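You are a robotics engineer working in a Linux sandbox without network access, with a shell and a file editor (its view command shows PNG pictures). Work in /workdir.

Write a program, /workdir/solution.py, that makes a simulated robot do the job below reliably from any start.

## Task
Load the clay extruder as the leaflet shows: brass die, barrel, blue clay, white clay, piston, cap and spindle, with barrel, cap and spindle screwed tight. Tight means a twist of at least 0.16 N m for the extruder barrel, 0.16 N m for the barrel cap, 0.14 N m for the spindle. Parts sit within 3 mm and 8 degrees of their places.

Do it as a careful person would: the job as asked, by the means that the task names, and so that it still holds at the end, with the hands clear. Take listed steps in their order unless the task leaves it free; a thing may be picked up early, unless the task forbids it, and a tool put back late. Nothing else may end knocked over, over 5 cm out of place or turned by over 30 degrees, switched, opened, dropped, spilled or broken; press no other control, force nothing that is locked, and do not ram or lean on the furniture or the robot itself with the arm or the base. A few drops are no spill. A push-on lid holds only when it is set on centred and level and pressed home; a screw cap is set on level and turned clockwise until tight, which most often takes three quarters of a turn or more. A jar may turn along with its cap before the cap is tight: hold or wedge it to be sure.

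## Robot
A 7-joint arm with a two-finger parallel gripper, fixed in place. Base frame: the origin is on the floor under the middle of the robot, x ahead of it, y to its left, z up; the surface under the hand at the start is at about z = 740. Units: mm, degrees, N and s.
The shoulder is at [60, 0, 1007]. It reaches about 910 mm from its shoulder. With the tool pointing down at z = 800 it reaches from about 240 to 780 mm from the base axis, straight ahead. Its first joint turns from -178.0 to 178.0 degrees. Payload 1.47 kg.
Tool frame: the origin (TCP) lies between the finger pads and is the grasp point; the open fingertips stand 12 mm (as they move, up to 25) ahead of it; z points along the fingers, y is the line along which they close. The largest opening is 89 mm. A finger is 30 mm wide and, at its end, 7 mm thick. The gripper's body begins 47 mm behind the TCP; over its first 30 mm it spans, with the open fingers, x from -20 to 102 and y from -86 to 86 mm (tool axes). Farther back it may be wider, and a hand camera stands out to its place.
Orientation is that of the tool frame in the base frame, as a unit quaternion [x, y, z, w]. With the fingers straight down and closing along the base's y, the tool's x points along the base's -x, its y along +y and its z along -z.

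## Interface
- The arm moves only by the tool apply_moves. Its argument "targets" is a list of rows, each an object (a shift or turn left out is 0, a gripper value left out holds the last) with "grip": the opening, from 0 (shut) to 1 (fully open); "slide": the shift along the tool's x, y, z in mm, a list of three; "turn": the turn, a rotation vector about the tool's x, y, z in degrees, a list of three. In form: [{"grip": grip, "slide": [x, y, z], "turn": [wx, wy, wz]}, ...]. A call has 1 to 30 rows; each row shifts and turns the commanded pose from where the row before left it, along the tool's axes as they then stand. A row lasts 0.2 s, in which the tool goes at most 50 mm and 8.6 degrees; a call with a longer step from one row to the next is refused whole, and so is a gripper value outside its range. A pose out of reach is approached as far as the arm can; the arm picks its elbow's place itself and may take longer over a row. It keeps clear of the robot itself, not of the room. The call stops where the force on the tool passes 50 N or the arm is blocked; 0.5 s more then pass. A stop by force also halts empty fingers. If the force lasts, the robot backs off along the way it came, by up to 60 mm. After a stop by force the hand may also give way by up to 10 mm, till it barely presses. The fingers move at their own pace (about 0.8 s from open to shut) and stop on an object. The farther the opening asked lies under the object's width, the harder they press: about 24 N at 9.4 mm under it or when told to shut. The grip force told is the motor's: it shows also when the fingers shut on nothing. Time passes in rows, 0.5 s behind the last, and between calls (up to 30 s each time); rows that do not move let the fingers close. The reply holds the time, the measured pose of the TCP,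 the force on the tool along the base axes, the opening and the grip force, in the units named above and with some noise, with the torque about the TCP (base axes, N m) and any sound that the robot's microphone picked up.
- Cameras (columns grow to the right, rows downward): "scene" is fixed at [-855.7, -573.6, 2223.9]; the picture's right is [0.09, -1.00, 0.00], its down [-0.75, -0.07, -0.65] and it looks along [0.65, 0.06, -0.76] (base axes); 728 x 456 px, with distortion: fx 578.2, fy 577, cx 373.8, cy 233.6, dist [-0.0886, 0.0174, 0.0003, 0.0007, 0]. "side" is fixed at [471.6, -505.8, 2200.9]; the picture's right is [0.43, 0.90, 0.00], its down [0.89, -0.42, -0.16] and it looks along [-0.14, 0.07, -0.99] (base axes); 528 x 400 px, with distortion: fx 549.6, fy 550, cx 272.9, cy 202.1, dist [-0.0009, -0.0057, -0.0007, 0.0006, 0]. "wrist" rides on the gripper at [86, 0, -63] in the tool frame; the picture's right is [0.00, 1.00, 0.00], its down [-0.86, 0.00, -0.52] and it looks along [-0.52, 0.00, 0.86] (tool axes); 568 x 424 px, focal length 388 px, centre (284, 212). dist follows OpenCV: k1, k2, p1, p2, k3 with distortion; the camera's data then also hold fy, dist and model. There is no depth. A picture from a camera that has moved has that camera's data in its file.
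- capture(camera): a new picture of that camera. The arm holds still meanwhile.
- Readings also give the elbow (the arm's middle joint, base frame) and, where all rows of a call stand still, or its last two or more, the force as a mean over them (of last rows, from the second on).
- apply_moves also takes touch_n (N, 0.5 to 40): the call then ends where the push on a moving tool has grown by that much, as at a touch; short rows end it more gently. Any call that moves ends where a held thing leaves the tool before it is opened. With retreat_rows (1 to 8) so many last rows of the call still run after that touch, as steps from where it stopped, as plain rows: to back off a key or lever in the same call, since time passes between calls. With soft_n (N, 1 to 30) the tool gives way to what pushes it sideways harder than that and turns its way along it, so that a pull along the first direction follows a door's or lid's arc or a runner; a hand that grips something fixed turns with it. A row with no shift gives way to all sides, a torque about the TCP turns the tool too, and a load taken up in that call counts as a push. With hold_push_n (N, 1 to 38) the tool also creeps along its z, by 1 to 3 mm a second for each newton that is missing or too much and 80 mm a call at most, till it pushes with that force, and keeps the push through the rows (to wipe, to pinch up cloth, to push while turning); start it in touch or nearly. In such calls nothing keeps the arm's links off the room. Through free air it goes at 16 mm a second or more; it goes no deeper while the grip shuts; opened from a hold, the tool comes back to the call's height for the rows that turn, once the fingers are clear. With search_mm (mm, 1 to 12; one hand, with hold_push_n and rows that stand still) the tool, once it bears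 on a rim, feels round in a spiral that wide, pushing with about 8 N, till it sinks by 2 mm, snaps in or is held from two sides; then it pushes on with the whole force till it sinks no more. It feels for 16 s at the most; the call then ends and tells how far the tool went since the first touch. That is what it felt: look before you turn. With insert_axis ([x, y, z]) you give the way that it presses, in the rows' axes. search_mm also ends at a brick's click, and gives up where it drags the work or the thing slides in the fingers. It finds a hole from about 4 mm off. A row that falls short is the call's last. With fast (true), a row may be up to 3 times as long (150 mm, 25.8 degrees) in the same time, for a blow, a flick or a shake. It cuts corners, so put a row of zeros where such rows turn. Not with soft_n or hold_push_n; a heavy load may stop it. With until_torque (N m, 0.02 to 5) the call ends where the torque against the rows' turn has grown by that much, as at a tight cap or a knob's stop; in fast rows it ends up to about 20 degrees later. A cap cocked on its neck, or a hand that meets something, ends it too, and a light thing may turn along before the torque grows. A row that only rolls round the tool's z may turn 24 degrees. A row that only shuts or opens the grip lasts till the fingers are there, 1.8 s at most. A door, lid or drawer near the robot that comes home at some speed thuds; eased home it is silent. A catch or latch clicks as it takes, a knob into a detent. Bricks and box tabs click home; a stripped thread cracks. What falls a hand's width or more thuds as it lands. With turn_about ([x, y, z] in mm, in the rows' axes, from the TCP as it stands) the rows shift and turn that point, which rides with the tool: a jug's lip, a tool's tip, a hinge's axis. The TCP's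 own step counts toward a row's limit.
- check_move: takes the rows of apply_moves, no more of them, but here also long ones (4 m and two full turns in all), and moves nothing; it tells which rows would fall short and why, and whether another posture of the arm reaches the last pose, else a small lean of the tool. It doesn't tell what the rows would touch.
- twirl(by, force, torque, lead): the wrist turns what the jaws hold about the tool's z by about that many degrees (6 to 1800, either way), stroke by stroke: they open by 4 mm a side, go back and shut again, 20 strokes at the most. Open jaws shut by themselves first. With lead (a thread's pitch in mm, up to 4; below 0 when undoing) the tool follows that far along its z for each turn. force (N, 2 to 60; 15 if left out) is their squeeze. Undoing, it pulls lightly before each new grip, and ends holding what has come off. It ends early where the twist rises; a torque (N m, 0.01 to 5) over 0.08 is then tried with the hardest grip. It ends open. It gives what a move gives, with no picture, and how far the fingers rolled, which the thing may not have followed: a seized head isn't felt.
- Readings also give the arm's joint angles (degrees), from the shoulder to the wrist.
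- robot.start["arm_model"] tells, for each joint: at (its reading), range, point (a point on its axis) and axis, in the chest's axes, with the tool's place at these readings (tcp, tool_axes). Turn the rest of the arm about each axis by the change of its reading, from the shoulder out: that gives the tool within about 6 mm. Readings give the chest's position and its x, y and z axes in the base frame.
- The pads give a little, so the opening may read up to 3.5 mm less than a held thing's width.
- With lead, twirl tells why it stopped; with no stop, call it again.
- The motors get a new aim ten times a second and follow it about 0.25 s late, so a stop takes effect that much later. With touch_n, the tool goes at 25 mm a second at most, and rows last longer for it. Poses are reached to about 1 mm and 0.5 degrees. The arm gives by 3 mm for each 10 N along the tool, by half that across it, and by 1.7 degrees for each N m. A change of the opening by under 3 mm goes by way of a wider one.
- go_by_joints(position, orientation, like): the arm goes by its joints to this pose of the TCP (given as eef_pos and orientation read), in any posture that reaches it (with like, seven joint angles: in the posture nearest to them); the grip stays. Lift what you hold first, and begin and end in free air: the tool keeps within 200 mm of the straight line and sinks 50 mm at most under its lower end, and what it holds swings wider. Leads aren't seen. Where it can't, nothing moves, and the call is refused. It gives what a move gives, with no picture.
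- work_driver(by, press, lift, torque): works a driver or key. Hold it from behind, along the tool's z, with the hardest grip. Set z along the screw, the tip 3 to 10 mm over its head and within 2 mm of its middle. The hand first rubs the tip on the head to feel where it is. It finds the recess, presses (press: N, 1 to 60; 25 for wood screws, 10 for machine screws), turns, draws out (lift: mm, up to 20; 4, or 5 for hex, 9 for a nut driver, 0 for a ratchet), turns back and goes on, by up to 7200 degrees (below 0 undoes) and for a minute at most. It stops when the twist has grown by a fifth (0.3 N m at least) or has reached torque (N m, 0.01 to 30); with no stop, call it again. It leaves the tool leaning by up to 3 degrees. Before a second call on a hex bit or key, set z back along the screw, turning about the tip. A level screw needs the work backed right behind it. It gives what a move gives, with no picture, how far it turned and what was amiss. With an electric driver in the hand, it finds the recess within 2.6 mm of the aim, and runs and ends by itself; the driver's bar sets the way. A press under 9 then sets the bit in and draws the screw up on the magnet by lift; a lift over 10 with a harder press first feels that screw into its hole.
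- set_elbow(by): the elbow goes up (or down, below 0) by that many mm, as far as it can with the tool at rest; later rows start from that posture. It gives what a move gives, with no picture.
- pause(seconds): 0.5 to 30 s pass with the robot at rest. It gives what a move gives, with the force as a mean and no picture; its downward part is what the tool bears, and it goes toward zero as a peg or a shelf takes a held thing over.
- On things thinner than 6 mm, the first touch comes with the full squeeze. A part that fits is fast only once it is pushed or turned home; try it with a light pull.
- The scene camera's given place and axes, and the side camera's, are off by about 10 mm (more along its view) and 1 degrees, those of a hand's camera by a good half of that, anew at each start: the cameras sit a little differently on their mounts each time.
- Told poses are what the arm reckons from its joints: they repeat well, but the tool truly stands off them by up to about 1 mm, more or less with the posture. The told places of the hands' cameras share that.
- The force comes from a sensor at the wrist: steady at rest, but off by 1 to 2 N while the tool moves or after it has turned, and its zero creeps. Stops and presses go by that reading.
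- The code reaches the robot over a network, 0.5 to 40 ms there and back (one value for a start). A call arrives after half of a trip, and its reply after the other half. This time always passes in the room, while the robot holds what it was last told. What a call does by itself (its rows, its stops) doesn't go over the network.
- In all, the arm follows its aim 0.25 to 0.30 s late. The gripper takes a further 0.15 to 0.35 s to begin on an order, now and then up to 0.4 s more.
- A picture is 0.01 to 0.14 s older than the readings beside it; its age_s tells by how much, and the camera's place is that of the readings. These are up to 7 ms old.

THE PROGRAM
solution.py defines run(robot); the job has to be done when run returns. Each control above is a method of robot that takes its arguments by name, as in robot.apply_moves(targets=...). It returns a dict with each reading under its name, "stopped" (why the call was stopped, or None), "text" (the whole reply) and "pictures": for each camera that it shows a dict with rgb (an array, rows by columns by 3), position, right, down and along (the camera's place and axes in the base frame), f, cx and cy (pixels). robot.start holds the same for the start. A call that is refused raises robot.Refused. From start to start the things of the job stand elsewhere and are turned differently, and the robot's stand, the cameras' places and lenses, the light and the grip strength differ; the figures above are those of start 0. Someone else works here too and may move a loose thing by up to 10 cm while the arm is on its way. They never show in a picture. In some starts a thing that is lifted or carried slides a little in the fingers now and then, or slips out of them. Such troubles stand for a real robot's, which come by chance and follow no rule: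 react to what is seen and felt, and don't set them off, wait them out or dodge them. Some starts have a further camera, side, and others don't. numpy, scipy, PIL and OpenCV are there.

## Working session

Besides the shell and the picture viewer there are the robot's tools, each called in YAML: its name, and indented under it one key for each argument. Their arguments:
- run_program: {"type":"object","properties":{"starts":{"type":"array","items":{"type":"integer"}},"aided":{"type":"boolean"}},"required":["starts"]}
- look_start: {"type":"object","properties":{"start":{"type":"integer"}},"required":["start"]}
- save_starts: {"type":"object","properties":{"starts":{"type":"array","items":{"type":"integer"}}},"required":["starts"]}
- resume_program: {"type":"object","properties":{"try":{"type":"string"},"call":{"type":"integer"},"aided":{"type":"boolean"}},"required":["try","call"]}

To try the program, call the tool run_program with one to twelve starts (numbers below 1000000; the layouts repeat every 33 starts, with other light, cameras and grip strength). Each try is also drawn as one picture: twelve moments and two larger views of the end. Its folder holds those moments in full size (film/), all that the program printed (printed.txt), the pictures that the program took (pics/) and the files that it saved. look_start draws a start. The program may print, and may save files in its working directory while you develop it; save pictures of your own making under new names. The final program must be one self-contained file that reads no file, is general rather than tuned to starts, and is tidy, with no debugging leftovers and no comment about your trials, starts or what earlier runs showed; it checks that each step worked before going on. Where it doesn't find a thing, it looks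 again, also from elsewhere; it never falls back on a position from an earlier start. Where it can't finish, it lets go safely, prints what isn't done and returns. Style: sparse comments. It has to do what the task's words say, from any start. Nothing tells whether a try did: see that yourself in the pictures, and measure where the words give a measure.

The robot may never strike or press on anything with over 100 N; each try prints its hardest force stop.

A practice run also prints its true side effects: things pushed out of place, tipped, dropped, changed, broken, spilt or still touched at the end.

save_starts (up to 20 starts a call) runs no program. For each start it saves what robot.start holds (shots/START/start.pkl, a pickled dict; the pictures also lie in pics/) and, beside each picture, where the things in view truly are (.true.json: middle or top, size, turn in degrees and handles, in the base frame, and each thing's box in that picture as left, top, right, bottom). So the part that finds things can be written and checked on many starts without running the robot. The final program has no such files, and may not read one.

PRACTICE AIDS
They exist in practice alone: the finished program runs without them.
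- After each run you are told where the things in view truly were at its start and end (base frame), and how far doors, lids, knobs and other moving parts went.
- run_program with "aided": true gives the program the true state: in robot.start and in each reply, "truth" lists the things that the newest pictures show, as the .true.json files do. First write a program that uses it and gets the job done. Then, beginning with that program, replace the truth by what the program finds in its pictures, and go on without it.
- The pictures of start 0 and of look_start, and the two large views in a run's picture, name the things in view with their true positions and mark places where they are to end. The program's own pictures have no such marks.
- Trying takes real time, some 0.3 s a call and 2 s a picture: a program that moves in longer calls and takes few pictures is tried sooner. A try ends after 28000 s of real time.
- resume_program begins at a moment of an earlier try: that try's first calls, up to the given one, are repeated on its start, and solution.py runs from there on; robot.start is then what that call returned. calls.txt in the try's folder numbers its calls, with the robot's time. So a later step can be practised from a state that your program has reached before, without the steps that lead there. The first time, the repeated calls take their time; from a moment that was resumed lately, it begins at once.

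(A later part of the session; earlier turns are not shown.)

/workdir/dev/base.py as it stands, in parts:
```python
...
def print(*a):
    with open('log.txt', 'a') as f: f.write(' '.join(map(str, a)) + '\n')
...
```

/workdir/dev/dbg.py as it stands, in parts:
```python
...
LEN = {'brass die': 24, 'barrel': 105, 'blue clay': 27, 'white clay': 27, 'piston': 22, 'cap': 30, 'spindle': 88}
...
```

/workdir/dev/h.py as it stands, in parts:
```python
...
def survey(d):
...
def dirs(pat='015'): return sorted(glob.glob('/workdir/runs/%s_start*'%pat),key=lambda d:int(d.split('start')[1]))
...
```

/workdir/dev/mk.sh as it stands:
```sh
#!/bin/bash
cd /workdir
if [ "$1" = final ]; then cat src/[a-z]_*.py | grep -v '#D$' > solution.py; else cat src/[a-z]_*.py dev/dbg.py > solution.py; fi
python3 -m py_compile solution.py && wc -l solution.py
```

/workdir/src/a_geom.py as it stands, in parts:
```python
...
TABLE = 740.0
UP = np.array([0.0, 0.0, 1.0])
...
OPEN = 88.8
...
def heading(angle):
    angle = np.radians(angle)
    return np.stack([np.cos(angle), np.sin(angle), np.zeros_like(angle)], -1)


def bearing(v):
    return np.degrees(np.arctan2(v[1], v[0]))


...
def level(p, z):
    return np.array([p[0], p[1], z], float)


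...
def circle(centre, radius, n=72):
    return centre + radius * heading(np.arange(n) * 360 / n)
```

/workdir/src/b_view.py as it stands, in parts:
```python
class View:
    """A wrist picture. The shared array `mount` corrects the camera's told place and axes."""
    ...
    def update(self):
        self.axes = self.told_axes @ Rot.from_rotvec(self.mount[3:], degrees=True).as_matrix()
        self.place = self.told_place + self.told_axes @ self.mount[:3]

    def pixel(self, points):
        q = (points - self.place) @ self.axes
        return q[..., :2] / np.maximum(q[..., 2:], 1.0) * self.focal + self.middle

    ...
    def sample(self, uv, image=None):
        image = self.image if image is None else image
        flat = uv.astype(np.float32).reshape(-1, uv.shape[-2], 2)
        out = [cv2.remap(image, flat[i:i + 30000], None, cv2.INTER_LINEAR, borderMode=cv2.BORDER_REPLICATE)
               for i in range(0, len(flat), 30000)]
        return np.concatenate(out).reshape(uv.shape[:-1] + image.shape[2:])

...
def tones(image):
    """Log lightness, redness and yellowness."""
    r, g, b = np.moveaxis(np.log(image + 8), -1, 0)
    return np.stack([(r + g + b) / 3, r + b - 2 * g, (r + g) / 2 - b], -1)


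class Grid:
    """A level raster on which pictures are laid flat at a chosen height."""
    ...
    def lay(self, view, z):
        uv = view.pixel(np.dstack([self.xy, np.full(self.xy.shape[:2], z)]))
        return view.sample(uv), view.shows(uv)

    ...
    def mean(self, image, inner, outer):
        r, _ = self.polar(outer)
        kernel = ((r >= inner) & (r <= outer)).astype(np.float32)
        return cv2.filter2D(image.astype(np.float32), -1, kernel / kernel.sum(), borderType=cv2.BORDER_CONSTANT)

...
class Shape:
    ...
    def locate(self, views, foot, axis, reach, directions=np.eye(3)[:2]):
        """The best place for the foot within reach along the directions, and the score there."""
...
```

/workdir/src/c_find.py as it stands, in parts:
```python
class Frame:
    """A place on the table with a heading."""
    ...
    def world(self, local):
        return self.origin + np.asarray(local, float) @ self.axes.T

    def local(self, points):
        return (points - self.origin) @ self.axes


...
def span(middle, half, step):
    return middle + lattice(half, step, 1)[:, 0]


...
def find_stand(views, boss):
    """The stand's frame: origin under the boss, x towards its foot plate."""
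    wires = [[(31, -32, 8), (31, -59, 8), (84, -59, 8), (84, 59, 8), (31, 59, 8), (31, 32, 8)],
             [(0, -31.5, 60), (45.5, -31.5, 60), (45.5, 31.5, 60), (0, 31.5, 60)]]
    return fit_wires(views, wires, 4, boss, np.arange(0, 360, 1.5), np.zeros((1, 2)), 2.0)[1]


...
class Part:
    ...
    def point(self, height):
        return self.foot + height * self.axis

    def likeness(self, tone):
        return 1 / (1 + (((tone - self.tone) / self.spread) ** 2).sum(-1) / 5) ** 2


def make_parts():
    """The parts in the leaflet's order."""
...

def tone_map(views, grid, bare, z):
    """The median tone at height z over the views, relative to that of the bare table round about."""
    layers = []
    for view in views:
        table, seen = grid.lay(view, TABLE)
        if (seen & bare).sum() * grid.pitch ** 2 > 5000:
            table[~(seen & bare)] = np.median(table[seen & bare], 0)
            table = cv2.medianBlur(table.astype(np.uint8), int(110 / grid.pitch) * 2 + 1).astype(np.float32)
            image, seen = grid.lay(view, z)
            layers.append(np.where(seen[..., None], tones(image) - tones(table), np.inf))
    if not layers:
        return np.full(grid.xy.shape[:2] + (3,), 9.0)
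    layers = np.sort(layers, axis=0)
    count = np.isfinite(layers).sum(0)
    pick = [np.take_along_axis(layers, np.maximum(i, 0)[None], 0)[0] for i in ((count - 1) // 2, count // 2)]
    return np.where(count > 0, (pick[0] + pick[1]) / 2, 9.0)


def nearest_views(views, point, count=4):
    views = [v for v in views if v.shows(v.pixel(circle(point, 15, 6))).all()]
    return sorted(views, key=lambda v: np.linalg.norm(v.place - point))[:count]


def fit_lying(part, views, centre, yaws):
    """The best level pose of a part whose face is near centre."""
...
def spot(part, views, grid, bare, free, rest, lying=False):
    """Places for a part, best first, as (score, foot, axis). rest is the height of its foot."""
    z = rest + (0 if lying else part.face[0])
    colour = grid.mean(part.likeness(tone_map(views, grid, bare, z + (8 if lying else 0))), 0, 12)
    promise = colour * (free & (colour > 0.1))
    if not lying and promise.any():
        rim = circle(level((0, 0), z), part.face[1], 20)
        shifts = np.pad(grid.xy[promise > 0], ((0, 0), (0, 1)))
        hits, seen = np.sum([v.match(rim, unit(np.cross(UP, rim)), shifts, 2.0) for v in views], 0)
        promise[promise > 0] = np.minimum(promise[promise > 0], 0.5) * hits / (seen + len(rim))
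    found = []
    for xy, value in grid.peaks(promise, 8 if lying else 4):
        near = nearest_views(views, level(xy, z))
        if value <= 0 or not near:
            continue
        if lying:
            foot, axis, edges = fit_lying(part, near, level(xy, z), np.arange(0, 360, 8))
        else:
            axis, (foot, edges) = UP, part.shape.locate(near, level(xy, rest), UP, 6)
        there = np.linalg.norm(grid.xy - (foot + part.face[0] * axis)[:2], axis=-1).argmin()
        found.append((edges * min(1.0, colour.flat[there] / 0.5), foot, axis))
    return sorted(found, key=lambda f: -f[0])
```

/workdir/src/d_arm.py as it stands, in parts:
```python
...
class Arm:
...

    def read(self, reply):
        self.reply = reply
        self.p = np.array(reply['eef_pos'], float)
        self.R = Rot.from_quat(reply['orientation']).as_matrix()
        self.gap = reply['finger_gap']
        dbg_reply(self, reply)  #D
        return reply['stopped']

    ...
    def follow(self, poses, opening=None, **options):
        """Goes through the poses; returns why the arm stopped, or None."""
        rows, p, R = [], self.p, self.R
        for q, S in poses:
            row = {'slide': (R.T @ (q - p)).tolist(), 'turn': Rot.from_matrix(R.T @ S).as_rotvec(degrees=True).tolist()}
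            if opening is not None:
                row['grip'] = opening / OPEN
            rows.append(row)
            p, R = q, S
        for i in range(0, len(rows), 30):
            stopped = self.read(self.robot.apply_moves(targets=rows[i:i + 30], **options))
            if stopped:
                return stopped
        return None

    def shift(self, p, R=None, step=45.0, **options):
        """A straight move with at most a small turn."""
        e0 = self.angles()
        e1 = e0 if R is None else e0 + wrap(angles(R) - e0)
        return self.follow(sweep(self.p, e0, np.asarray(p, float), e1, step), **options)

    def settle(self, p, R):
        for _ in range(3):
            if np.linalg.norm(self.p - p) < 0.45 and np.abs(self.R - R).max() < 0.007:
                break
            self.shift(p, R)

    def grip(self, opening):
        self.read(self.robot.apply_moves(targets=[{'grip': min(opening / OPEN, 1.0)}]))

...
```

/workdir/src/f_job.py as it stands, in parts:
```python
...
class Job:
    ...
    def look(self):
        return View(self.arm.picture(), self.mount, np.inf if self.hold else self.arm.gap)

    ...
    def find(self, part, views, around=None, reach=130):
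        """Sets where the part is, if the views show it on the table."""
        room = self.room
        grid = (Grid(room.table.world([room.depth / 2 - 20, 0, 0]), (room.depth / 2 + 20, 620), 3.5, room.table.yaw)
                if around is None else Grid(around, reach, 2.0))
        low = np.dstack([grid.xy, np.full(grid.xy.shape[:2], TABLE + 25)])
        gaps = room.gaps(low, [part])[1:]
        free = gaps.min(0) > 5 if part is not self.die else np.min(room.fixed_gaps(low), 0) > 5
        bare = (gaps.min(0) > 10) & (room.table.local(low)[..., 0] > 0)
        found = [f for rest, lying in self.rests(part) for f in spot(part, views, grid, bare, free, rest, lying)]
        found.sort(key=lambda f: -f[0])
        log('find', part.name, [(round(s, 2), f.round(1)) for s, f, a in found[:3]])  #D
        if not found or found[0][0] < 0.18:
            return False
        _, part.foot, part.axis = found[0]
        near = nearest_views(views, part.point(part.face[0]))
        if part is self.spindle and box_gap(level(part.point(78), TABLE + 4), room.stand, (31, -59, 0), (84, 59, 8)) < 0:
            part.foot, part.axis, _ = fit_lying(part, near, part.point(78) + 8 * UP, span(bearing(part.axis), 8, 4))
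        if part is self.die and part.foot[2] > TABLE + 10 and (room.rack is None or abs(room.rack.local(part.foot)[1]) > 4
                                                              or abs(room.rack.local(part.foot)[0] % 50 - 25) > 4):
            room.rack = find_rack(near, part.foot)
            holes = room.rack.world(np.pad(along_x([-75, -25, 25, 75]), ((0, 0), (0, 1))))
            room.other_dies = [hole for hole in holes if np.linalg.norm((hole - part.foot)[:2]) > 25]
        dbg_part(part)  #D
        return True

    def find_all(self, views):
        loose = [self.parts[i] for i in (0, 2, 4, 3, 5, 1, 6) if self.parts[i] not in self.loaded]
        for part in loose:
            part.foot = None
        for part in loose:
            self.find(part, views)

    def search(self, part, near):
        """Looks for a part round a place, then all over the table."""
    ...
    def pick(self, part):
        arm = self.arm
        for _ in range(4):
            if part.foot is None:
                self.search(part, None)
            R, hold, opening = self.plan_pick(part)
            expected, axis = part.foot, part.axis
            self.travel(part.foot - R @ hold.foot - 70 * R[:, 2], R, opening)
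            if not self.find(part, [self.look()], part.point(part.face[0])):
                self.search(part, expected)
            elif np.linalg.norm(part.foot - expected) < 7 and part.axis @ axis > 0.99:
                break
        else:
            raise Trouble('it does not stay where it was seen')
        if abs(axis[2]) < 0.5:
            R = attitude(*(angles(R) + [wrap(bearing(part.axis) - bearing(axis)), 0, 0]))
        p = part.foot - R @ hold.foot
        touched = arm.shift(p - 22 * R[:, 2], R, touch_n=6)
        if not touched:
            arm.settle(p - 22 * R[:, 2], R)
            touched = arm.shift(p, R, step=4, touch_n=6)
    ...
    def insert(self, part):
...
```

View /workdir/runs/016_start3/film.png

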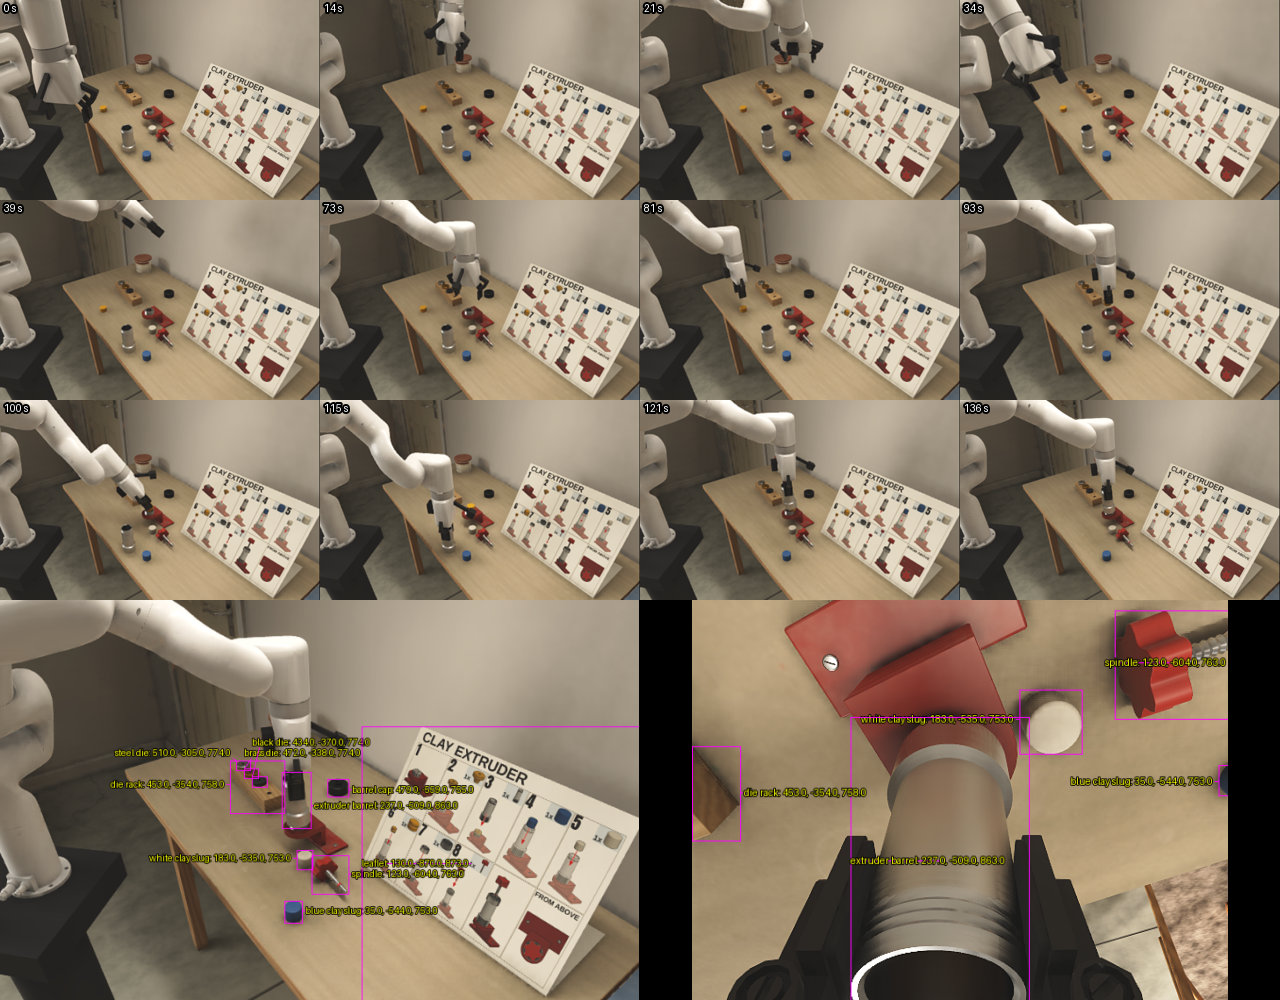

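```bash
cd /workdir; cat dev/h.py dev/sheet.py; cat > dev/pk.py <<'E'
import pickle, cv2, numpy as np
def load(d):
    out=[]
    with open(f'/workdir/runs/{d}/pics.pkl','rb') as f:
        while True:
            try: r=pickle.load(f)
            except EOFError: break
            r['pic']['rgb']=cv2.imdecode(r['pic']['rgb'],1); out.append(r)
    return {r['n']:r for r in out}
def sheet(ims,cols=3,scale=1.0,name='/workdir/pics/v.png'):
    ims=[cv2.resize(np.clip(i,0,255).astype(np.uint8),None,fx=scale,fy=scale,interpolation=cv2.INTER_AREA if scale<1 else cv2.INTER_CUBIC) for i in ims]
    h=max(i.shape[0] for i in ims); w=max(i.shape[1] for i in ims)
    rows=(len(ims)+cols-1)//cols; S=np.zeros((rows*h,cols*w,3),np.uint8)
    for k,i in enumerate(ims): S[k//cols*h:k//cols*h+i.shape[0],k%cols*w:k%cols*w+i.shape[1]]=i
    cv2.imwrite(name,S[...,::-1])
if __name__=='__main__':
    import sys
    cols,scale=int(sys.argv[1]),float(sys.argv[2]); ims=[]
    for a in sys.argv[3:]:
        d,ns=a.split(':'); P=load(d)
        ims+=[P[int(n)]['pic']['rgb'] for n in ns.split(',')]
    sheet(ims,cols,scale)
E
grep picture runs/016_start0/log.txt | tail -5; python3 dev/pk.py 3 0.8 016_start0:20,21,22 016_start3:22,23,24
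```

```text
import glob,pickle,sys,os,time
for f in sorted(glob.glob('/workdir/src/[a-f]_*.py')): exec(compile(open(f).read(),f,'exec'))
np.set_printoptions(suppress=True,precision=2,linewidth=200)
def survey(d):
    saved,boss=pickle.load(open(d+'/survey.pkl','rb')); mount=np.zeros(6)
    V=[View(r['pictures']['wrist'],mount) for t,r in saved]
    if not os.path.exists(d+'/cal.npy'):
        b,n=calibrate(V,mount,boss); np.save(d+'/cal.npy',np.append(mount,b))
    x=np.load(d+'/cal.npy'); mount[:]=x[:6]
    for v in V: v.update()
    T={t['name']:t for _,r in saved for t in r['truth']}
    return V,x[6:],T
def dirs(pat='015'): return sorted(glob.glob('/workdir/runs/%s_start*'%pat),key=lambda d:int(d.split('start')[1]))
def wrist(f,mount,gap=OPEN): return View(pickle.load(open(f,"rb"))["pictures"]["wrist"],mount,gap)
M0=np.array([7.5,4.8,-3.3,0.1,0.27,0.0])
import sys, cv2, numpy as np
cols=int(sys.argv[1]); sc=float(sys.argv[2]); fs=sys.argv[3:]
ims=[]
for f in fs:
    im=cv2.imread(f); im=cv2.resize(im,(int(568*sc),int(424*sc)),interpolation=cv2.INTER_AREA)
    cv2.putText(im,'/'.join(f.split('/')[-2:])[-28:],(3,12),0,0.42,(0,255,255),1); ims.append(im)
while len(ims)%cols: ims.append(ims[0]*0)
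cv2.imwrite('/workdir/pics/v.png',np.vstack([np.hstack(ims[i:i+cols]) for i in range(0,len(ims),cols)]))
   . #37 picture 18
   . #39 picture 19
   . #41 picture 20
   . #43 picture 21
   . #45 picture 22
```

View /workdir/pics/v.png

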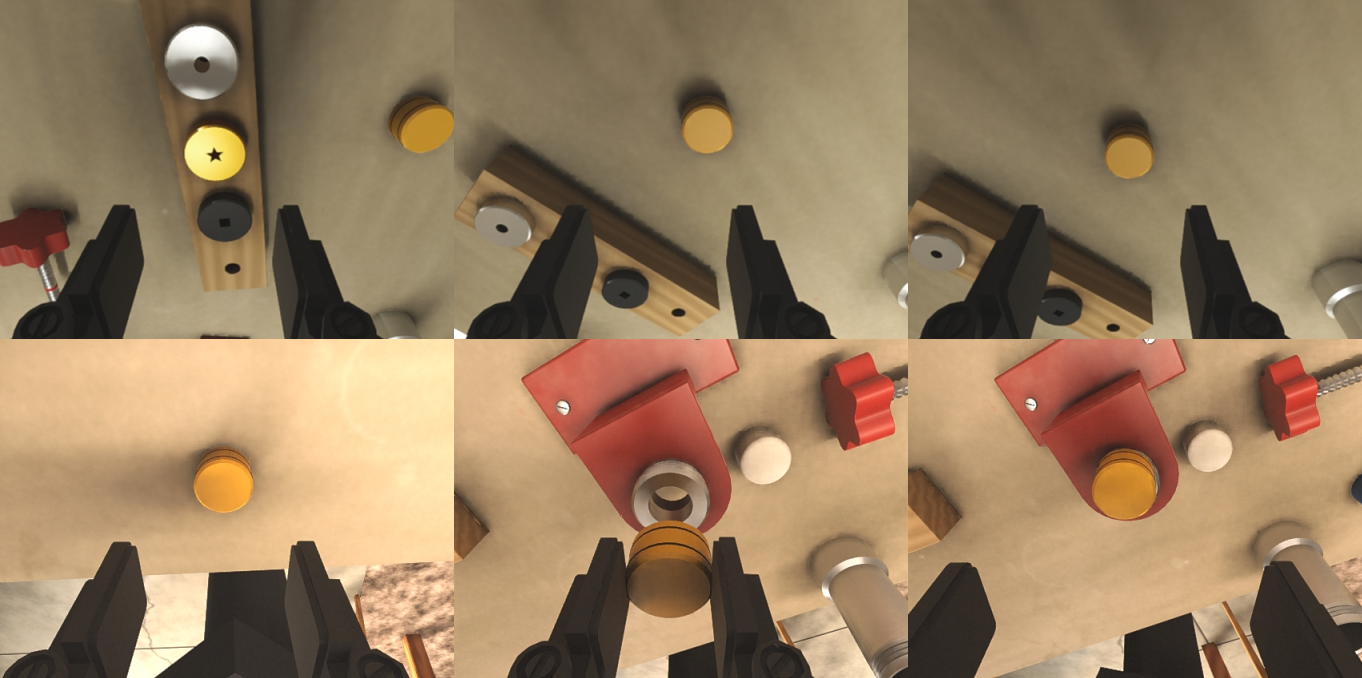

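```bash
cd /workdir; cat dev/t8.py; cat >> dev/h.py <<'E'
sys.path.insert(0,'/workdir/dev'); import pk
def runviews(d):
    P=pk.load(d); mount=P[max(P)]['mount'].copy()
    for r in P.values(): r['view']=View(r['pic'],mount,np.inf if r['hold'] else r['gap'])
    return P,P[max(P)]['boss']
def log(*a): print(*a)
def dbg_part(*a): pass
dbg_room=dbg_hold=dbg_reply=dbg_part
E
cat > dev/t12.py <<'E'
exec(open('/workdir/dev/h.py').read())
def hollow(views,c):
    out=[]
    for v in views:
        L=lambda r: np.log(v.sample(v.pixel(circle(c,r,16))).sum(-1)+24)
        out.append(np.median(L(9))-np.mean(L(1.5)))
    return np.array(out)
parts=make_parts(); D={p.name:p for p in parts}
sets=[]
for d in dirs(): V,b,T=survey(d); sets.append((d[-12:],V,T))
for d in ('016_start0','016_start3'):
    P,b=runviews(d); T={}
    for n in range(1,17): T.update({t['name']:t for t in P[n]['truth']})
    sets.append((d,[P[n]['view'] for n in range(1,17)],T))
for name,V,T in sets:
    s=name
    for n,z in (('brass die',762),('piston',740)):
        p=D[n]; near=nearest_views(V,level(T[n]['centre'],z+22))
        foot,e=p.shape.locate(near,level(T[n]['centre'],z),UP,6)
        s+=' | %s %.2f %s'%(n,e,hollow(near,foot+p.face[0]*UP))
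    print(s)
E
python3 dev/t12.py; python3 dev/pk.py 3 0.8 016_start3:8,9,17,18,10,11
```

```text
from h import *
NAMES=['brass die','extruder barrel','blue clay slug','white clay slug','piston','barrel cap','spindle']
for d in dirs():
    V,b,T=survey(d); st=find_stand(V[:5],b); tb=Frame(st.world([-200,0,0]),st.yaw); L=T['leaflet']; es=Frame(np.array(L['centre'])-96.5*heading(L['yaw']+90),L['yaw']+90)
    grid=Grid(tb.world([262,0,0]),(300,620),3.5,tb.yaw); free=None; loc=tb.local(np.dstack([grid.xy,0*grid.xy[...,0]]))
    def allowed(xy):
        q=es.local(np.dstack([xy,0*xy[...,0]])); return ~((q[...,0]>0)&(np.abs(q[...,1])<210))
    out=[]; t0=time.time()
    for p,n in list(zip(make_parts(),NAMES))[6:]:
        r=spot(p,V,grid,allowed(grid.xy)&(loc[...,0]>0),allowed(grid.xy),763 if n=='spindle' else 762 if n=='brass die' else 740,n=='spindle')
        e=[np.linalg.norm((f+a*p.length/2-T[n]['centre'])[:2]) for s,f,a in r]
        wrong=[s for (s,f,a),x in zip(r,e) if x>8]
        out.append('%s %.2f/%.2f e%.1f'%(p.name[:4],r[0][0],max(wrong+[0]),e[0])+(' a%.0f'%wrap(bearing(r[0][2])+90-T[n]['yaw']) if n=='spindle' else ''))
    print(d[-2:],' | '.join(out),'%.1fs'%(time.time()-t0))
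s/015_start0 | brass die 0.42 [0.87 0.88 0.89 0.89] | piston 0.46 [-0. -0. -0.  0.]
s/015_start1 | brass die 0.48 [0.83 0.76 0.81 0.74] | piston 0.52 [ 0.   -0.    0.   -0.01]
s/015_start2 | brass die 0.38 [0.97 1.12 1.14 0.83] | piston 0.47 [-0.   -0.   -0.   -0.01]
s/015_start3 | brass die 0.40 [0.95 1.03 1.11 0.9 ] | piston 0.48 [-0.    0.01  0.  ]
s/015_start5 | brass die 0.36 [0.79 0.9  1.15 1.22] | piston 0.47 [ 0.   -0.01 -0.   -0.  ]
s/015_start6 | brass die 0.40 [1.   0.86 0.88 1.08] | piston 0.47 [-0.   -0.    0.    0.01]
s/015_start7 | brass die 0.53 [0.94 0.71 0.64 0.82] | piston 0.54 [ 0.  0. -0.  0.]
/015_start14 | brass die 0.31 [0.58 0.66 0.57 0.72] | piston 0.46 [-0.    0.    0.01]
/015_start21 | brass die 0.41 [0.71 0.73 0.68 0.64] | piston 0.52 [-0. -0. -0.  0.]
/015_start23 | brass die 0.48 [0.8  0.64 0.85 0.85] | piston 0.52 [-0.   -0.    0.    0.01]
/015_start27 | brass die 0.41 [0.84 0.71 0.87 0.78] | piston 0.49 [ 0.  0. -0.  0.]
/015_start32 | brass die 0.41 [0.94 0.86 0.93 0.66] | piston 0.51 [-0.01 -0.01 -0.01  0.01]
016_start0 | brass die 0.38 [0.71 0.87 0.66 0.73] | piston 0.41 [-0.  0.  0.  0.]
016_start3 | brass die 0.41 [0.99 1.1 ] | piston 0.48 [-0. -0. -0.]
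```

View /workdir/pics/v.png

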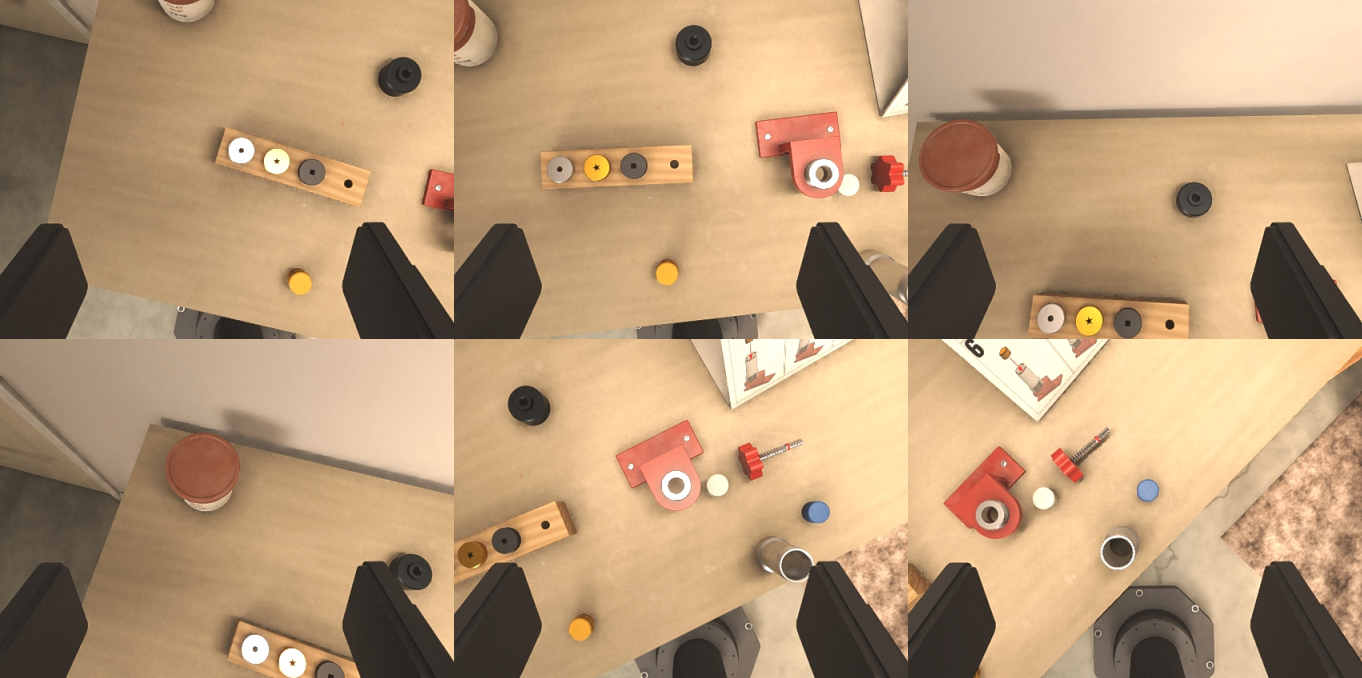

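```bash
cd /workdir; ls runs/016_start3 | head -20; grep -n "commanded" runs/*/calls.txt runs/*/printed.txt runs/*/log.txt 2>/dev/null | sed 's/.*stopped/stopped/' | cut -c1-330 | sort | uniq | awk 'NR%6==1' | head -12; head -c 1500 runs/016_start3/calls.txt; sed -n 1,60p dev/base.py
```

```text
calls.txt
film
film.png
log.txt
pics
pics.pkl
printed.txt
solution.py
stopped in row 10: the force on the tool changed by as much as was asked; the commanded pose now lies on the row's line, as far along as the tool got []
stopped in row 1: the force on the tool passed its limit at 50 N (the readings are from after the stop); the commanded pose is now the measured one []
stopped in row 8: the force on the tool changed by as much as was asked; the commanded pose now lies on the row's line, as far along as the tool got []
1 0.8 s apply_moves
2 3.7 s apply_moves
3 3.7 s capture
4 5.8 s apply_moves
5 5.8 s capture
6 9.2 s apply_moves
7 9.2 s capture
8 13.7 s apply_moves
9 13.7 s capture
10 16.7 s apply_moves
11 16.7 s capture
12 20.7 s apply_moves
13 20.7 s capture
14 23.5 s apply_moves
15 23.5 s capture
16 28.0 s apply_moves
17 28.0 s capture
18 29.4 s apply_moves
19 29.4 s capture
20 30.8 s apply_moves
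21 30.8 s capture
22 32.1 s apply_moves
23 32.2 s capture
24 33.5 s apply_moves
25 33.6 s capture
26 34.9 s apply_moves
27 34.9 s capture
28 36.3 s apply_moves
29 36.3 s capture
30 37.9 s apply_moves
31 37.9 s capture
32 39.3 s apply_moves
33 39.3 s capture
34 40.9 s apply_moves
35 40.9 s capture
36 42.3 s apply_moves
37 42.3 s capture
38 66.2 s apply_moves
39 66.2 s capture
40 72.8 s apply_moves
41 72.8 s capture
42 76.5 s apply_moves
43 76.5 s capture
44 80.6 s apply_moves
45 80.6 s capture
46 83.3 s apply_moves
47 84.0 s apply_moves
48 84.8 s apply_moves
49 85.5 s apply_moves
50 87.3 s apply_moves
51 89.1 s apply_moves
52 90.3 s apply_moves
53 90.3 s capture
54 93.1 s apply_moves
55 93.1 s capture
56 93.6 s capture
57 95.0 s apply_moves
58 95.7 s apply_moves
59 96.4 s apply_moves
60 97.2 s apply_moves
61 97.2 s capture
62 100.5 s apply_moves
63 100.5 s capture
64 101.8 s apply_moves
65 103.4 s apply_moves
66 104.8 s apply_moves
67 104.8 s capture
68 108.2 s apply_moves
69 108.2 s capture
70 110.9 s apply_moves
71 112.7 s apply_moves
72 114.5 s apply_moves
73 115.7 s apply_moves
74 115.7 s capimport numpy as np, cv2, json, pickle
from scipy.spatial.transform import Rotation as Rot

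def print(*a):
    with open('log.txt', 'a') as f: f.write(' '.join(map(str, a)) + '\n')
KNOWN = ['stopped', 'text', 'clock', 'eef_pos', 'orientation', 'ft_force', 'moment', 'finger_gap', 'grip_force', 'joint angles', 'elbow', "joints allow a turn about the tool's z of", 'chest position', 'chest axes', 'truth', 'pictures']
CAM_T = np.array([86.0, 0, -63.0])
def down(yaw):
    c, s = np.cos(np.radians(yaw)), np.sin(np.radians(yaw))
    x = np.array([c, s, 0]); z = np.array([0, 0, -1.0])
    return np.column_stack([x, np.cross(z, x), z])

class Arm:
    def __init__(s, robot):
        s.r = robot; s.last = robot.start; s.n = 0; s.log = []
        s.sync()
    def sync(s):
        s.p = np.array(s.last['eef_pos'], float); s.R = Rot.from_quat(s.last['orientation']).as_matrix()
    def note(s, rep, tag=''):
        s.last = rep; s.n += 1; s.sync()
        print(s.n, tag, 't', rep['clock'], 'p', rep['eef_pos'], 'yaw %.1f' % np.degrees(np.arctan2(s.R[1,0], s.R[0,0])), 'F', rep['ft_force'], 'M', rep['moment'], 'gap', rep['finger_gap'], rep['grip_force'], 'STOP' if rep['stopped'] else '', (rep['stopped'] or '')[:60], {k: v for k, v in rep.items() if k not in KNOWN + ['mean force'] and not k.startswith('stopped')} or '')
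        return rep
    def rows(s, p, R, step=45, ang=8.0, grip=None):
        p = np.array(p, float)
        e0, e1 = angles(s.R), angles(R)
        e0[0] = azimuth(s.p) - s.last['joint angles'][6] + wrap(e0[0] - azimuth(s.p) + s.last['joint angles'][6])
        if abs(wrap(e1[0] - e0[0])) < 3: e1[0] = e0[0] + wrap(e1[0] - e0[0])
        else: e1[0] = azimuth(p) + wrap(e1[0] - azimuth(p))
        n = max(1, int(np.ceil(max(np.linalg.norm(p - s.p) / step, np.linalg.norm(e1 - e0) / ang))))
        out = []; Rk = s.R.copy()
        for k in range(1, n + 1):
            Rn = tilted(*(e0 + (e1 - e0) * k / n))
            row = {'slide': (Rk.T @ (p - s.p) / n).tolist(), 'turn': Rot.from_matrix(Rk.T @ Rn).as_rotvec(degrees=True).tolist()}
            if grip is not None: row['grip'] = grip
            out.append(row); Rk = Rn
        return out
    def go(s, p, R=None, step=45, grip=None, **kw):
        R = s.R if R is None else R
        rows = s.rows(p, R, step, grip=grip)
        for i in range(0, len(rows), 30):
            rep = s.note(s.r.apply_moves(targets=rows[i:i+30], **kw), 'go %s' % np.round(p, 1))
            if rep['stopped']: break
            assert 'out of reach' not in rep['text'], rep['text']
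        return rep
    def fine(s, p, R=None, **kw):
        R = s.R if R is None else R
        s.go(p, R, **kw)
        for i in range(3):
            if np.linalg.norm(s.p - p) < 0.4: break
            s.go(p, R)
    def tr(s, *names):
        rep = s.r.capture(camera='wrist')
        for t in rep['truth']:
            if any(n in t['name'] for n in names): print('   TRUE', t['name'], t['centre'], 'yaw', t['yaw'], 'tilt', t['tilt'], t['foot_top_z'])
    def grip(s, g):
        return s.note(s.r.apply_moves(targets=[{'grip': g}]), 'grip')
    def snap(s, name=None, cam='wrist'):
        rep = s.r.capture(camera=cam)
        pic = rep['pictures'][cam]
        if name:
```

```bash
cd /workdir; cat dev/t11.py; ls shots | tr '\n' ' '; ls shots/5 shots/5/pics; python3 - <<'E'
import json,glob
for f in glob.glob('/workdir/shots/5/pics/*scene.true.json'):
    j=json.load(open(f)); print(type(j)); 
    for t in (j if isinstance(j,list) else j['things']): print({k:v for k,v in t.items() if k not in('box',)})
E
```

```text
from h import *
def log(*a): print(*a)
def dbg_part(p): pass
def dbg_reply(*a): pass
import h; h.log=log; h.dbg_part=dbg_part; h.dbg_reply=dbg_reply
NAMES=['brass die','extruder barrel','blue clay slug','white clay slug','piston','barrel cap','spindle']
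class Fake: pass
import json
for k in map(int,sys.argv[1:]):
    d='/workdir/runs/015_start%d'%k
    V,b,T=survey(d); r=Fake(); r.start=pickle.load(open('/workdir/shots/%d/start.pkl'%k,'rb')); job=Job(r); job.boss=b
    st=find_stand(V[:5],b); job.room=Room(st,Frame(st.world([-200,0,0]),st.yaw),564,job.parts); L=T['leaflet']; job.room.easel=Frame(np.array(L['centre'])-96.5*heading(L['yaw']+90),L['yaw']+90)
    R_=T['die rack']; job.room.rack=Frame(R_['centre'],R_['yaw']); job.room.other_dies=[level(T[n]['centre'],740) for n in('steel die','black die')]
    for p,n,l in zip(job.parts,NAMES,(24,105,27,27,22,30,88)):
        p.axis=-heading(T[n]['yaw']+90) if n=='spindle' else UP; p.foot=np.array(T[n]['centre'])-l/2*p.axis
        if n!='spindle': p.foot[2]=762 if n=='brass die' else 740
    print('---',k)
    for p in job.parts:
        t0=time.time()
        try:
            R,hold,o=job.plan_pick(p); g=p.foot-R@hold.foot
            job.arm.p=job.over(260); job.arm.R=attitude(azimuth(b)); job.arm.reply={'joint angles':[0]*7}
            n1=len(job.room.route(job.arm,g-70*R[:,2],R,hand_points(o)))
            job.arm.p=g+30*UP; job.arm.R=R; job.arm.reply={'joint angles':[0]*6+[posture(g[None],R[None])[2][0]]}
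            S=job.plan_insert(hold)[1]; w=job.room.route(job.arm,job.over(p.mouth+28)-S@hold.foot,S,hold.points(),[p])
            if p.name=='spindle' or max(q[2] for q,_ in w)>1020: print('    rows',n1,len(w),'top',round(max(q[2] for q,_ in w)),'insert',angles(S)-[azimuth(b),0,0],'%.1fs'%(time.time()-t0))
        except Trouble as e: print('   TROUBLE',p.name,e)
        p.foot,p.axis=job.over(p.seat),UP
    if os.environ.get('WHY'):
        p=job.spindle; p.axis=-heading(T['spindle']['yaw']+90); p.foot=np.array(T['spindle']['centre'])-44*p.axis
        for tilt in (-45,-60,-75,-90,-105,45,60,75,90,105):
          for lean in (0,12,-12):
            R=attitude(bearing(p.axis)+(180 if tilt<0 else 0),90-abs(tilt) if tilt<0 else tilt-90,lean); h_=Hold.planned(p,tilt,lean); g=p.foot-R@h_.foot
            gaps,ease,j7=job.room.judge([(g-b_*R[:,2],R) for b_ in (0,15,35,70)]+[(g+30*UP,R)],hand_points(59),[p])
            if abs(tilt)>70 or lean==0: print(tilt,lean,job.plan_insert(h_) is not None,gaps.min(0)[:7].round(),gaps.min(0)[7:].min().round(),ease.round(),j7[0].round())
0 1 10 11 12 13 14 15 16 17 18 19 2 20 21 22 23 24 25 26 27 28 29 3 30 31 32 33 34 35 36 37 38 39 4 5 6 7 8 9 shots/5:
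pics
start.pkl

shots/5/pics:
000_scene.json
000_scene.png
000_scene.true.json
000_side.json
000_side.png
000_side.true.json
000_wrist.json
000_wrist.png
000_wrist.true.json
<class 'dict'>
{'name': 'brass die', 'centre': [242.0, 619.0, 774.0], 'size': [36.0, 36.0, 24.0], 'yaw': -26.0, 'tilt': 0, 'foot_top_z': [762.0, 786.0]}
{'name': 'blue clay slug', 'centre': [614.0, 218.0, 753.0], 'size': [32.0, 32.0, 27.0], 'yaw': 4.0, 'tilt': 0, 'foot_top_z': [740.0, 767.0]}
{'name': 'white clay slug', 'centre': [417.0, 445.0, 753.0], 'size': [32.0, 32.0, 27.0], 'yaw': -148.0, 'tilt': 0, 'foot_top_z': [740.0, 767.0]}
{'name': 'piston', 'centre': [441.0, 527.0, 751.0], 'size': [32.0, 32.0, 22.0], 'yaw': -34.0, 'tilt': 0, 'foot_top_z': [740.0, 762.0]}
{'name': 'extruder barrel', 'centre': [292.0, 400.0, 792.0], 'size': [50.0, 50.0, 105.0], 'yaw': -167.0, 'tilt': 0, 'foot_top_z': [740.0, 845.0]}
{'name': 'barrel cap', 'centre': [430.0, 300.0, 755.0], 'size': [52.0, 52.0, 30.0], 'yaw': -130.0, 'tilt': 0, 'foot_top_z': [740.0, 770.0]}
{'name': 'spindle', 'centre': [519.0, 661.0, 763.0], 'size': [51.0, 46.0, 88.0], 'yaw': -78.0, 'tilt': 90, 'foot_top_z': [739.0, 786.0]}
{'name': 'leaflet', 'centre': [767.0, 368.0, 873.0], 'size': [420.0, 193.0, 265.0], 'yaw': -62.0, 'tilt': 0, 'foot_top_z': [740.0, 1005.0]}
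{'name': 'black die', 'centre': [286.0, 597.0, 774.0], 'size': [36.0, 36.0, 24.0], 'yaw': -26.0, 'tilt': 0, 'foot_top_z': [762.0, 786.0]}
{'name': 'die rack', 'centre': [264.0, 608.0, 758.0], 'size': [210.0, 52.0, 36.0], 'yaw': -26.0, 'tilt': 0, 'foot_top_z': [740.0, 776.0]}
```

```bash
cd /workdir; python3 - <<'E'
import re
def sub(f,a,b,n=1):
    s=open(f).read(); assert s.count(a)>=1,(f,a); open(f,'w').write(s.replace(a,b) if n==0 else s.replace(a,b,n))
f='src/d_arm.py'
sub(f,'''    def read(self, reply):
        self.reply = reply
        self.p = np.array(reply['eef_pos'], float)
        self.R = Rot.from_quat(reply['orientation']).as_matrix()
        self.gap = reply['finger_gap']
''','''    def read(self, reply, aim=None):
        """Takes the readings. Rows count from the commanded pose, which is estimated from the aim and the readings."""
        self.reply = reply
        self.p = np.array(reply['eef_pos'], float)
        self.R = Rot.from_quat(reply['orientation']).as_matrix()
        self.gap = reply['finger_gap']
        self.aim = self.p, self.R
        if aim and not reply['stopped'] and np.linalg.norm(self.p - aim[0]) < 3:
            lag = Rot.from_matrix(self.R @ aim[1].T).as_rotvec()
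            self.aim = aim[0] + 0.3 * (self.p - aim[0]), Rot.from_rotvec(0.3 * lag).as_matrix() @ aim[1]
''')
sub(f,'''        rows, p, R = [], self.p, self.R
        for q, S in poses:
            row = {'slide': (R.T @ (q - p)).tolist(), 'turn': Rot.from_matrix(R.T @ S).as_rotvec(degrees=True).tolist()}
            if opening is not None:
                row['grip'] = opening / OPEN
            rows.append(row)
            p, R = q, S
        for i in range(0, len(rows), 30):
            stopped = self.read(self.robot.apply_moves(targets=rows[i:i + 30], **options))
            if stopped:
''','''        for i in range(0, len(poses), 30):
            rows, (p, R) = [], self.aim
            for q, S in poses[i:i + 30]:
                turn = Rot.from_matrix(R.T @ S).as_rotvec(degrees=True)
                rows.append({'slide': (R.T @ (q - p)).tolist(), 'turn': turn.tolist()})
                if opening is not None:
                    rows[-1]['grip'] = min(opening / OPEN, 1.0)
                p, R = q, S
            stopped = self.read(self.robot.apply_moves(targets=rows, **options), (p, R))
            if stopped:
''')
sub(f,'/ 8.3','/ 8.0')
sub(f,'''        for _ in range(3):
            if np.linalg.norm(self.p - p) < 0.45 and np.abs(self.R - R).max() < 0.007:
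                break
            self.shift(p, R)
''','''        for _ in range(2):
            if np.linalg.norm((self.p - p)[:2]) > 0.7:
                self.shift(p, R)
''')
sub(f,"targets=[{'grip': min(opening / OPEN, 1.0)}]))","targets=[{'grip': min(opening / OPEN, 1.0)}]), self.aim)")
f='src/c_find.py'
s=open(f).read()
a=s.index('def tone_map'); b=s.index('def nearest_views')
s=s[:a]+'''def colour_map(part, views, grid, bare, z):
    """How well discs at height z have the part's colour in the better of the views."""
    layers = [np.full(grid.xy.shape[:2], -1.0)]
    for view in views:
        table, seen = grid.lay(view, TABLE)
        if (seen & bare).sum() * grid.pitch ** 2 > 3000:
            table[~(seen & bare)] = np.median(table[seen & bare], 0)
            table = cv2.medianBlur(table.astype(np.uint8), int(110 / grid.pitch) * 2 + 1).astype(np.float32)
            image, seen = grid.lay(view, z)
            layers.append(np.where(seen, grid.mean(part.likeness(tones(image) - tones(table)), 0, 12), -1))
    layers = np.sort(layers, axis=0)[::-1]
    return np.take_along_axis(layers, (layers >= 0).sum(0)[None] // 3, 0)[0]


def pierced(views, centre):
    """From 0 to 1, how clearly a level face shows a dark hole in its middle."""
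    def lightness(view, radius):
        return np.log(view.sample(view.pixel(circle(centre, radius, 16))).sum(-1) + 24)

    contrast = np.median([np.median(lightness(view, 9)) - lightness(view, 1.5).mean() for view in views])
    return float(np.clip(contrast / 0.3 - 0.3, 0, 1))


'''+s[b:]
s=s.replace("colour = grid.mean(part.likeness(tone_map(views, grid, bare, z + (8 if lying else 0))), 0, 12)","colour = colour_map(part, views, grid, bare, z + (8 if lying else 0))")
s=s.replace("""        there = np.linalg""","""        if not lying and part.name in ('brass die', 'piston', 'white clay'):
            hole = pierced(near, foot + part.face[0] * axis)
            edges *= hole if part.name == 'brass die' else 1 - hole
        there = np.linalg""")
open(f,'w').write(s)
f='src/f_job.py'
sub(f,"""        bare = (gaps""","""        free &= np.linalg.norm(grid.xy - self.boss[:2], axis=-1) > 25
        bare = (gaps""")
sub(f,"""            if not self.find(part, [self.look()], part.point(part.face[0])):
                self.search(part, expected)
            elif np.linalg.norm(part.foot - expected) < 7 and part.axis @ axis > 0.99:
                break
""","""            if self.confirm(part):
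                break
            self.search(part, expected)
""")
sub(f,'''    def find_all(self''','''    def confirm(self, part):
        """Measures the part's place from close by; False if it is not there."""
        view = self.look()
        if abs(part.axis[2]) < 0.5:
            foot, axis, edges = fit_lying(part, [view], part.point(part.face[0]), span(bearing(part.axis), 6, 3))
        else:
            axis, (foot, edges) = part.axis, part.shape.locate([view], part.foot, part.axis, 8)
        log('confirm', part.name, '%.2f' % edges, foot - part.foot)  #D
        if edges > 0.17:
            part.foot, part.axis = foot, axis
        dbg_part(part)  #D
        return edges > 0.17

    def find_all(self''')
sub(f,"found[0][0] < 0.18","found[0][0] < 0.15")
E
cat > dev/t8.py <<'E'
exec(open('/workdir/dev/h.py').read())
NAMES=['brass die','extruder barrel','blue clay slug','white clay slug','piston','barrel cap','spindle']; LEN=[24,105,27,27,22,30,88]
sets=[]
for d in dirs(): V,b,T=survey(d); sets.append((d[-2:],V,b,T))
for d in ('016_start0','016_start3'):
    P,b=runviews(d); T={}; N=[n for n in P if n<=(16 if d[-1]=='0' else 18)]
    for n in N: T.update({t['name']:t for t in P[n]['truth']})
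    sets.append((d,[P[n]['view'] for n in N][-16:],b,T))
for d,V,b,T in sets:
    st=find_stand(V[:5],b); tb=Frame(st.world([-200,0,0]),st.yaw); L=T['leaflet']; es=Frame(np.array(L['centre'])-96.5*heading(L['yaw']+90),L['yaw']+90)
    grid=Grid(tb.world([262,0,0]),(300,620),3.5,tb.yaw); free=None; loc=tb.local(np.dstack([grid.xy,0*grid.xy[...,0]]))
    def allowed(xy):
        q=es.local(np.dstack([xy,0*xy[...,0]])); return ~((q[...,0]>0)&(np.abs(q[...,1])<210))&(np.linalg.norm(xy-b[:2],axis=-1)>25)
    out=[]; t0=time.time()
    for p,n,l in list(zip(make_parts(),NAMES,LEN)):
        r=spot(p,V,grid,allowed(grid.xy)&(loc[...,0]>0),allowed(grid.xy),763 if n=='spindle' else 762 if n=='brass die' else 740,n=='spindle')
        e=[np.linalg.norm((f+a*l/2-T[n]['centre'])[:2]) for s,f,a in r]
        wrong=[s for (s,f,a),x in zip(r,e) if x>8]
        out.append('%s %.2f/%.2f e%.0f'%(p.name[:4],r[0][0],max(wrong+[0]),e[0]))
    print(d[-2:],' | '.join(out),'%.1fs'%(time.time()-t0))
E
python3 dev/t8.py
```

```text
t0 bras 0.42/0.00 e1 | barr 0.27/0.09 e1 | blue 0.57/0.10 e2 | whit 0.46/0.16 e2 | pist 0.46/0.16 e2 | cap 0.45/0.11 e2 | spin 0.30/0.14 e1 15.2s
t1 bras 0.48/0.00 e1 | barr 0.36/0.06 e1 | blue 0.58/0.14 e2 | whit 0.52/0.11 e0 | pist 0.52/0.22 e1 | cap 0.43/0.17 e1 | spin 0.29/0.21 e1 14.0s
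t2 bras 0.38/0.00 e1 | barr 0.28/0.06 e1 | blue 0.52/0.08 e1 | whit 0.49/0.12 e1 | pist 0.47/0.16 e1 | cap 0.40/0.12 e1 | spin 0.28/0.13 e2 15.3s
t3 bras 0.40/0.00 e1 | barr 0.33/0.11 e1 | blue 0.58/0.11 e1 | whit 0.47/0.10 e1 | pist 0.48/0.19 e1 | cap 0.41/0.13 e1 | spin 0.33/0.14 e1 15.4s
t5 bras 0.36/0.00 e3 | barr 0.33/0.11 e2 | blue 0.54/0.13 e2 | whit 0.48/0.19 e2 | pist 0.47/0.16 e2 | cap 0.41/0.11 e2 | spin 0.27/0.15 e2 17.6s
t6 bras 0.40/0.00 e2 | barr 0.29/0.10 e1 | blue 0.52/0.14 e1 | whit 0.50/0.10 e1 | pist 0.47/0.17 e1 | cap 0.43/0.13 e1 | spin 0.29/0.20 e2 17.8s
t7 bras 0.53/0.00 e1 | barr 0.41/0.21 e2 | blue 0.60/0.12 e1 | whit 0.51/0.18 e2 | pist 0.54/0.20 e1 | cap 0.47/0.17 e2 | spin 0.33/0.15 e1 15.7s
14 bras 0.31/0.00 e3 | barr 0.27/0.04 e3 | blue 0.49/0.10 e1 | whit 0.31/0.15 e1 | pist 0.46/0.15 e1 | cap 0.37/0.13 e2 | spin 0.26/0.14 e3 15.6s
21 bras 0.41/0.00 e2 | barr 0.37/0.23 e1 | blue 0.62/0.11 e1 | whit 0.49/0.13 e0 | pist 0.52/0.17 e1 | cap 0.47/0.14 e1 | spin 0.31/0.11 e3 13.8s
23 bras 0.48/0.00 e2 | barr 0.28/0.17 e2 | blue 0.54/0.12 e2 | whit 0.50/0.12 e2 | pist 0.52/0.25 e2 | cap 0.34/0.18 e3 | spin 0.27/0.18 e1 14.6s
27 bras 0.41/0.00 e1 | barr 0.34/0.17 e1 | blue 0.58/0.14 e1 | whit 0.49/0.17 e1 | pist 0.49/0.15 e1 | cap 0.46/0.13 e1 | spin 0.30/0.13 e1 13.9s
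32 bras 0.41/0.00 e1 | barr 0.32/0.08 e1 | blue 0.57/0.09 e1 | whit 0.45/0.12 e2 | pist 0.51/0.13 e1 | cap 0.44/0.12 e1 | spin 0.30/0.18 e5 15.4s
t0 bras 0.38/0.00 e1 | barr 0.23/0.09 e0 | blue 0.52/0.11 e2 | whit 0.48/0.18 e2 | pist 0.41/0.18 e2 | cap 0.45/0.13 e1 | spin 0.30/0.13 e0 16.6s
t3 bras 0.40/0.00 e1 | barr 0.33/0.12 e1 | blue 0.56/0.13 e1 | whit 0.48/0.11 e1 | pist 0.48/0.18 e1 | cap 0.43/0.11 e1 | spin 0.34/0.14 e1 17.9s
```

```bash
cd /workdir
dev/mk.sh
```

```text
1085 solution.py
```

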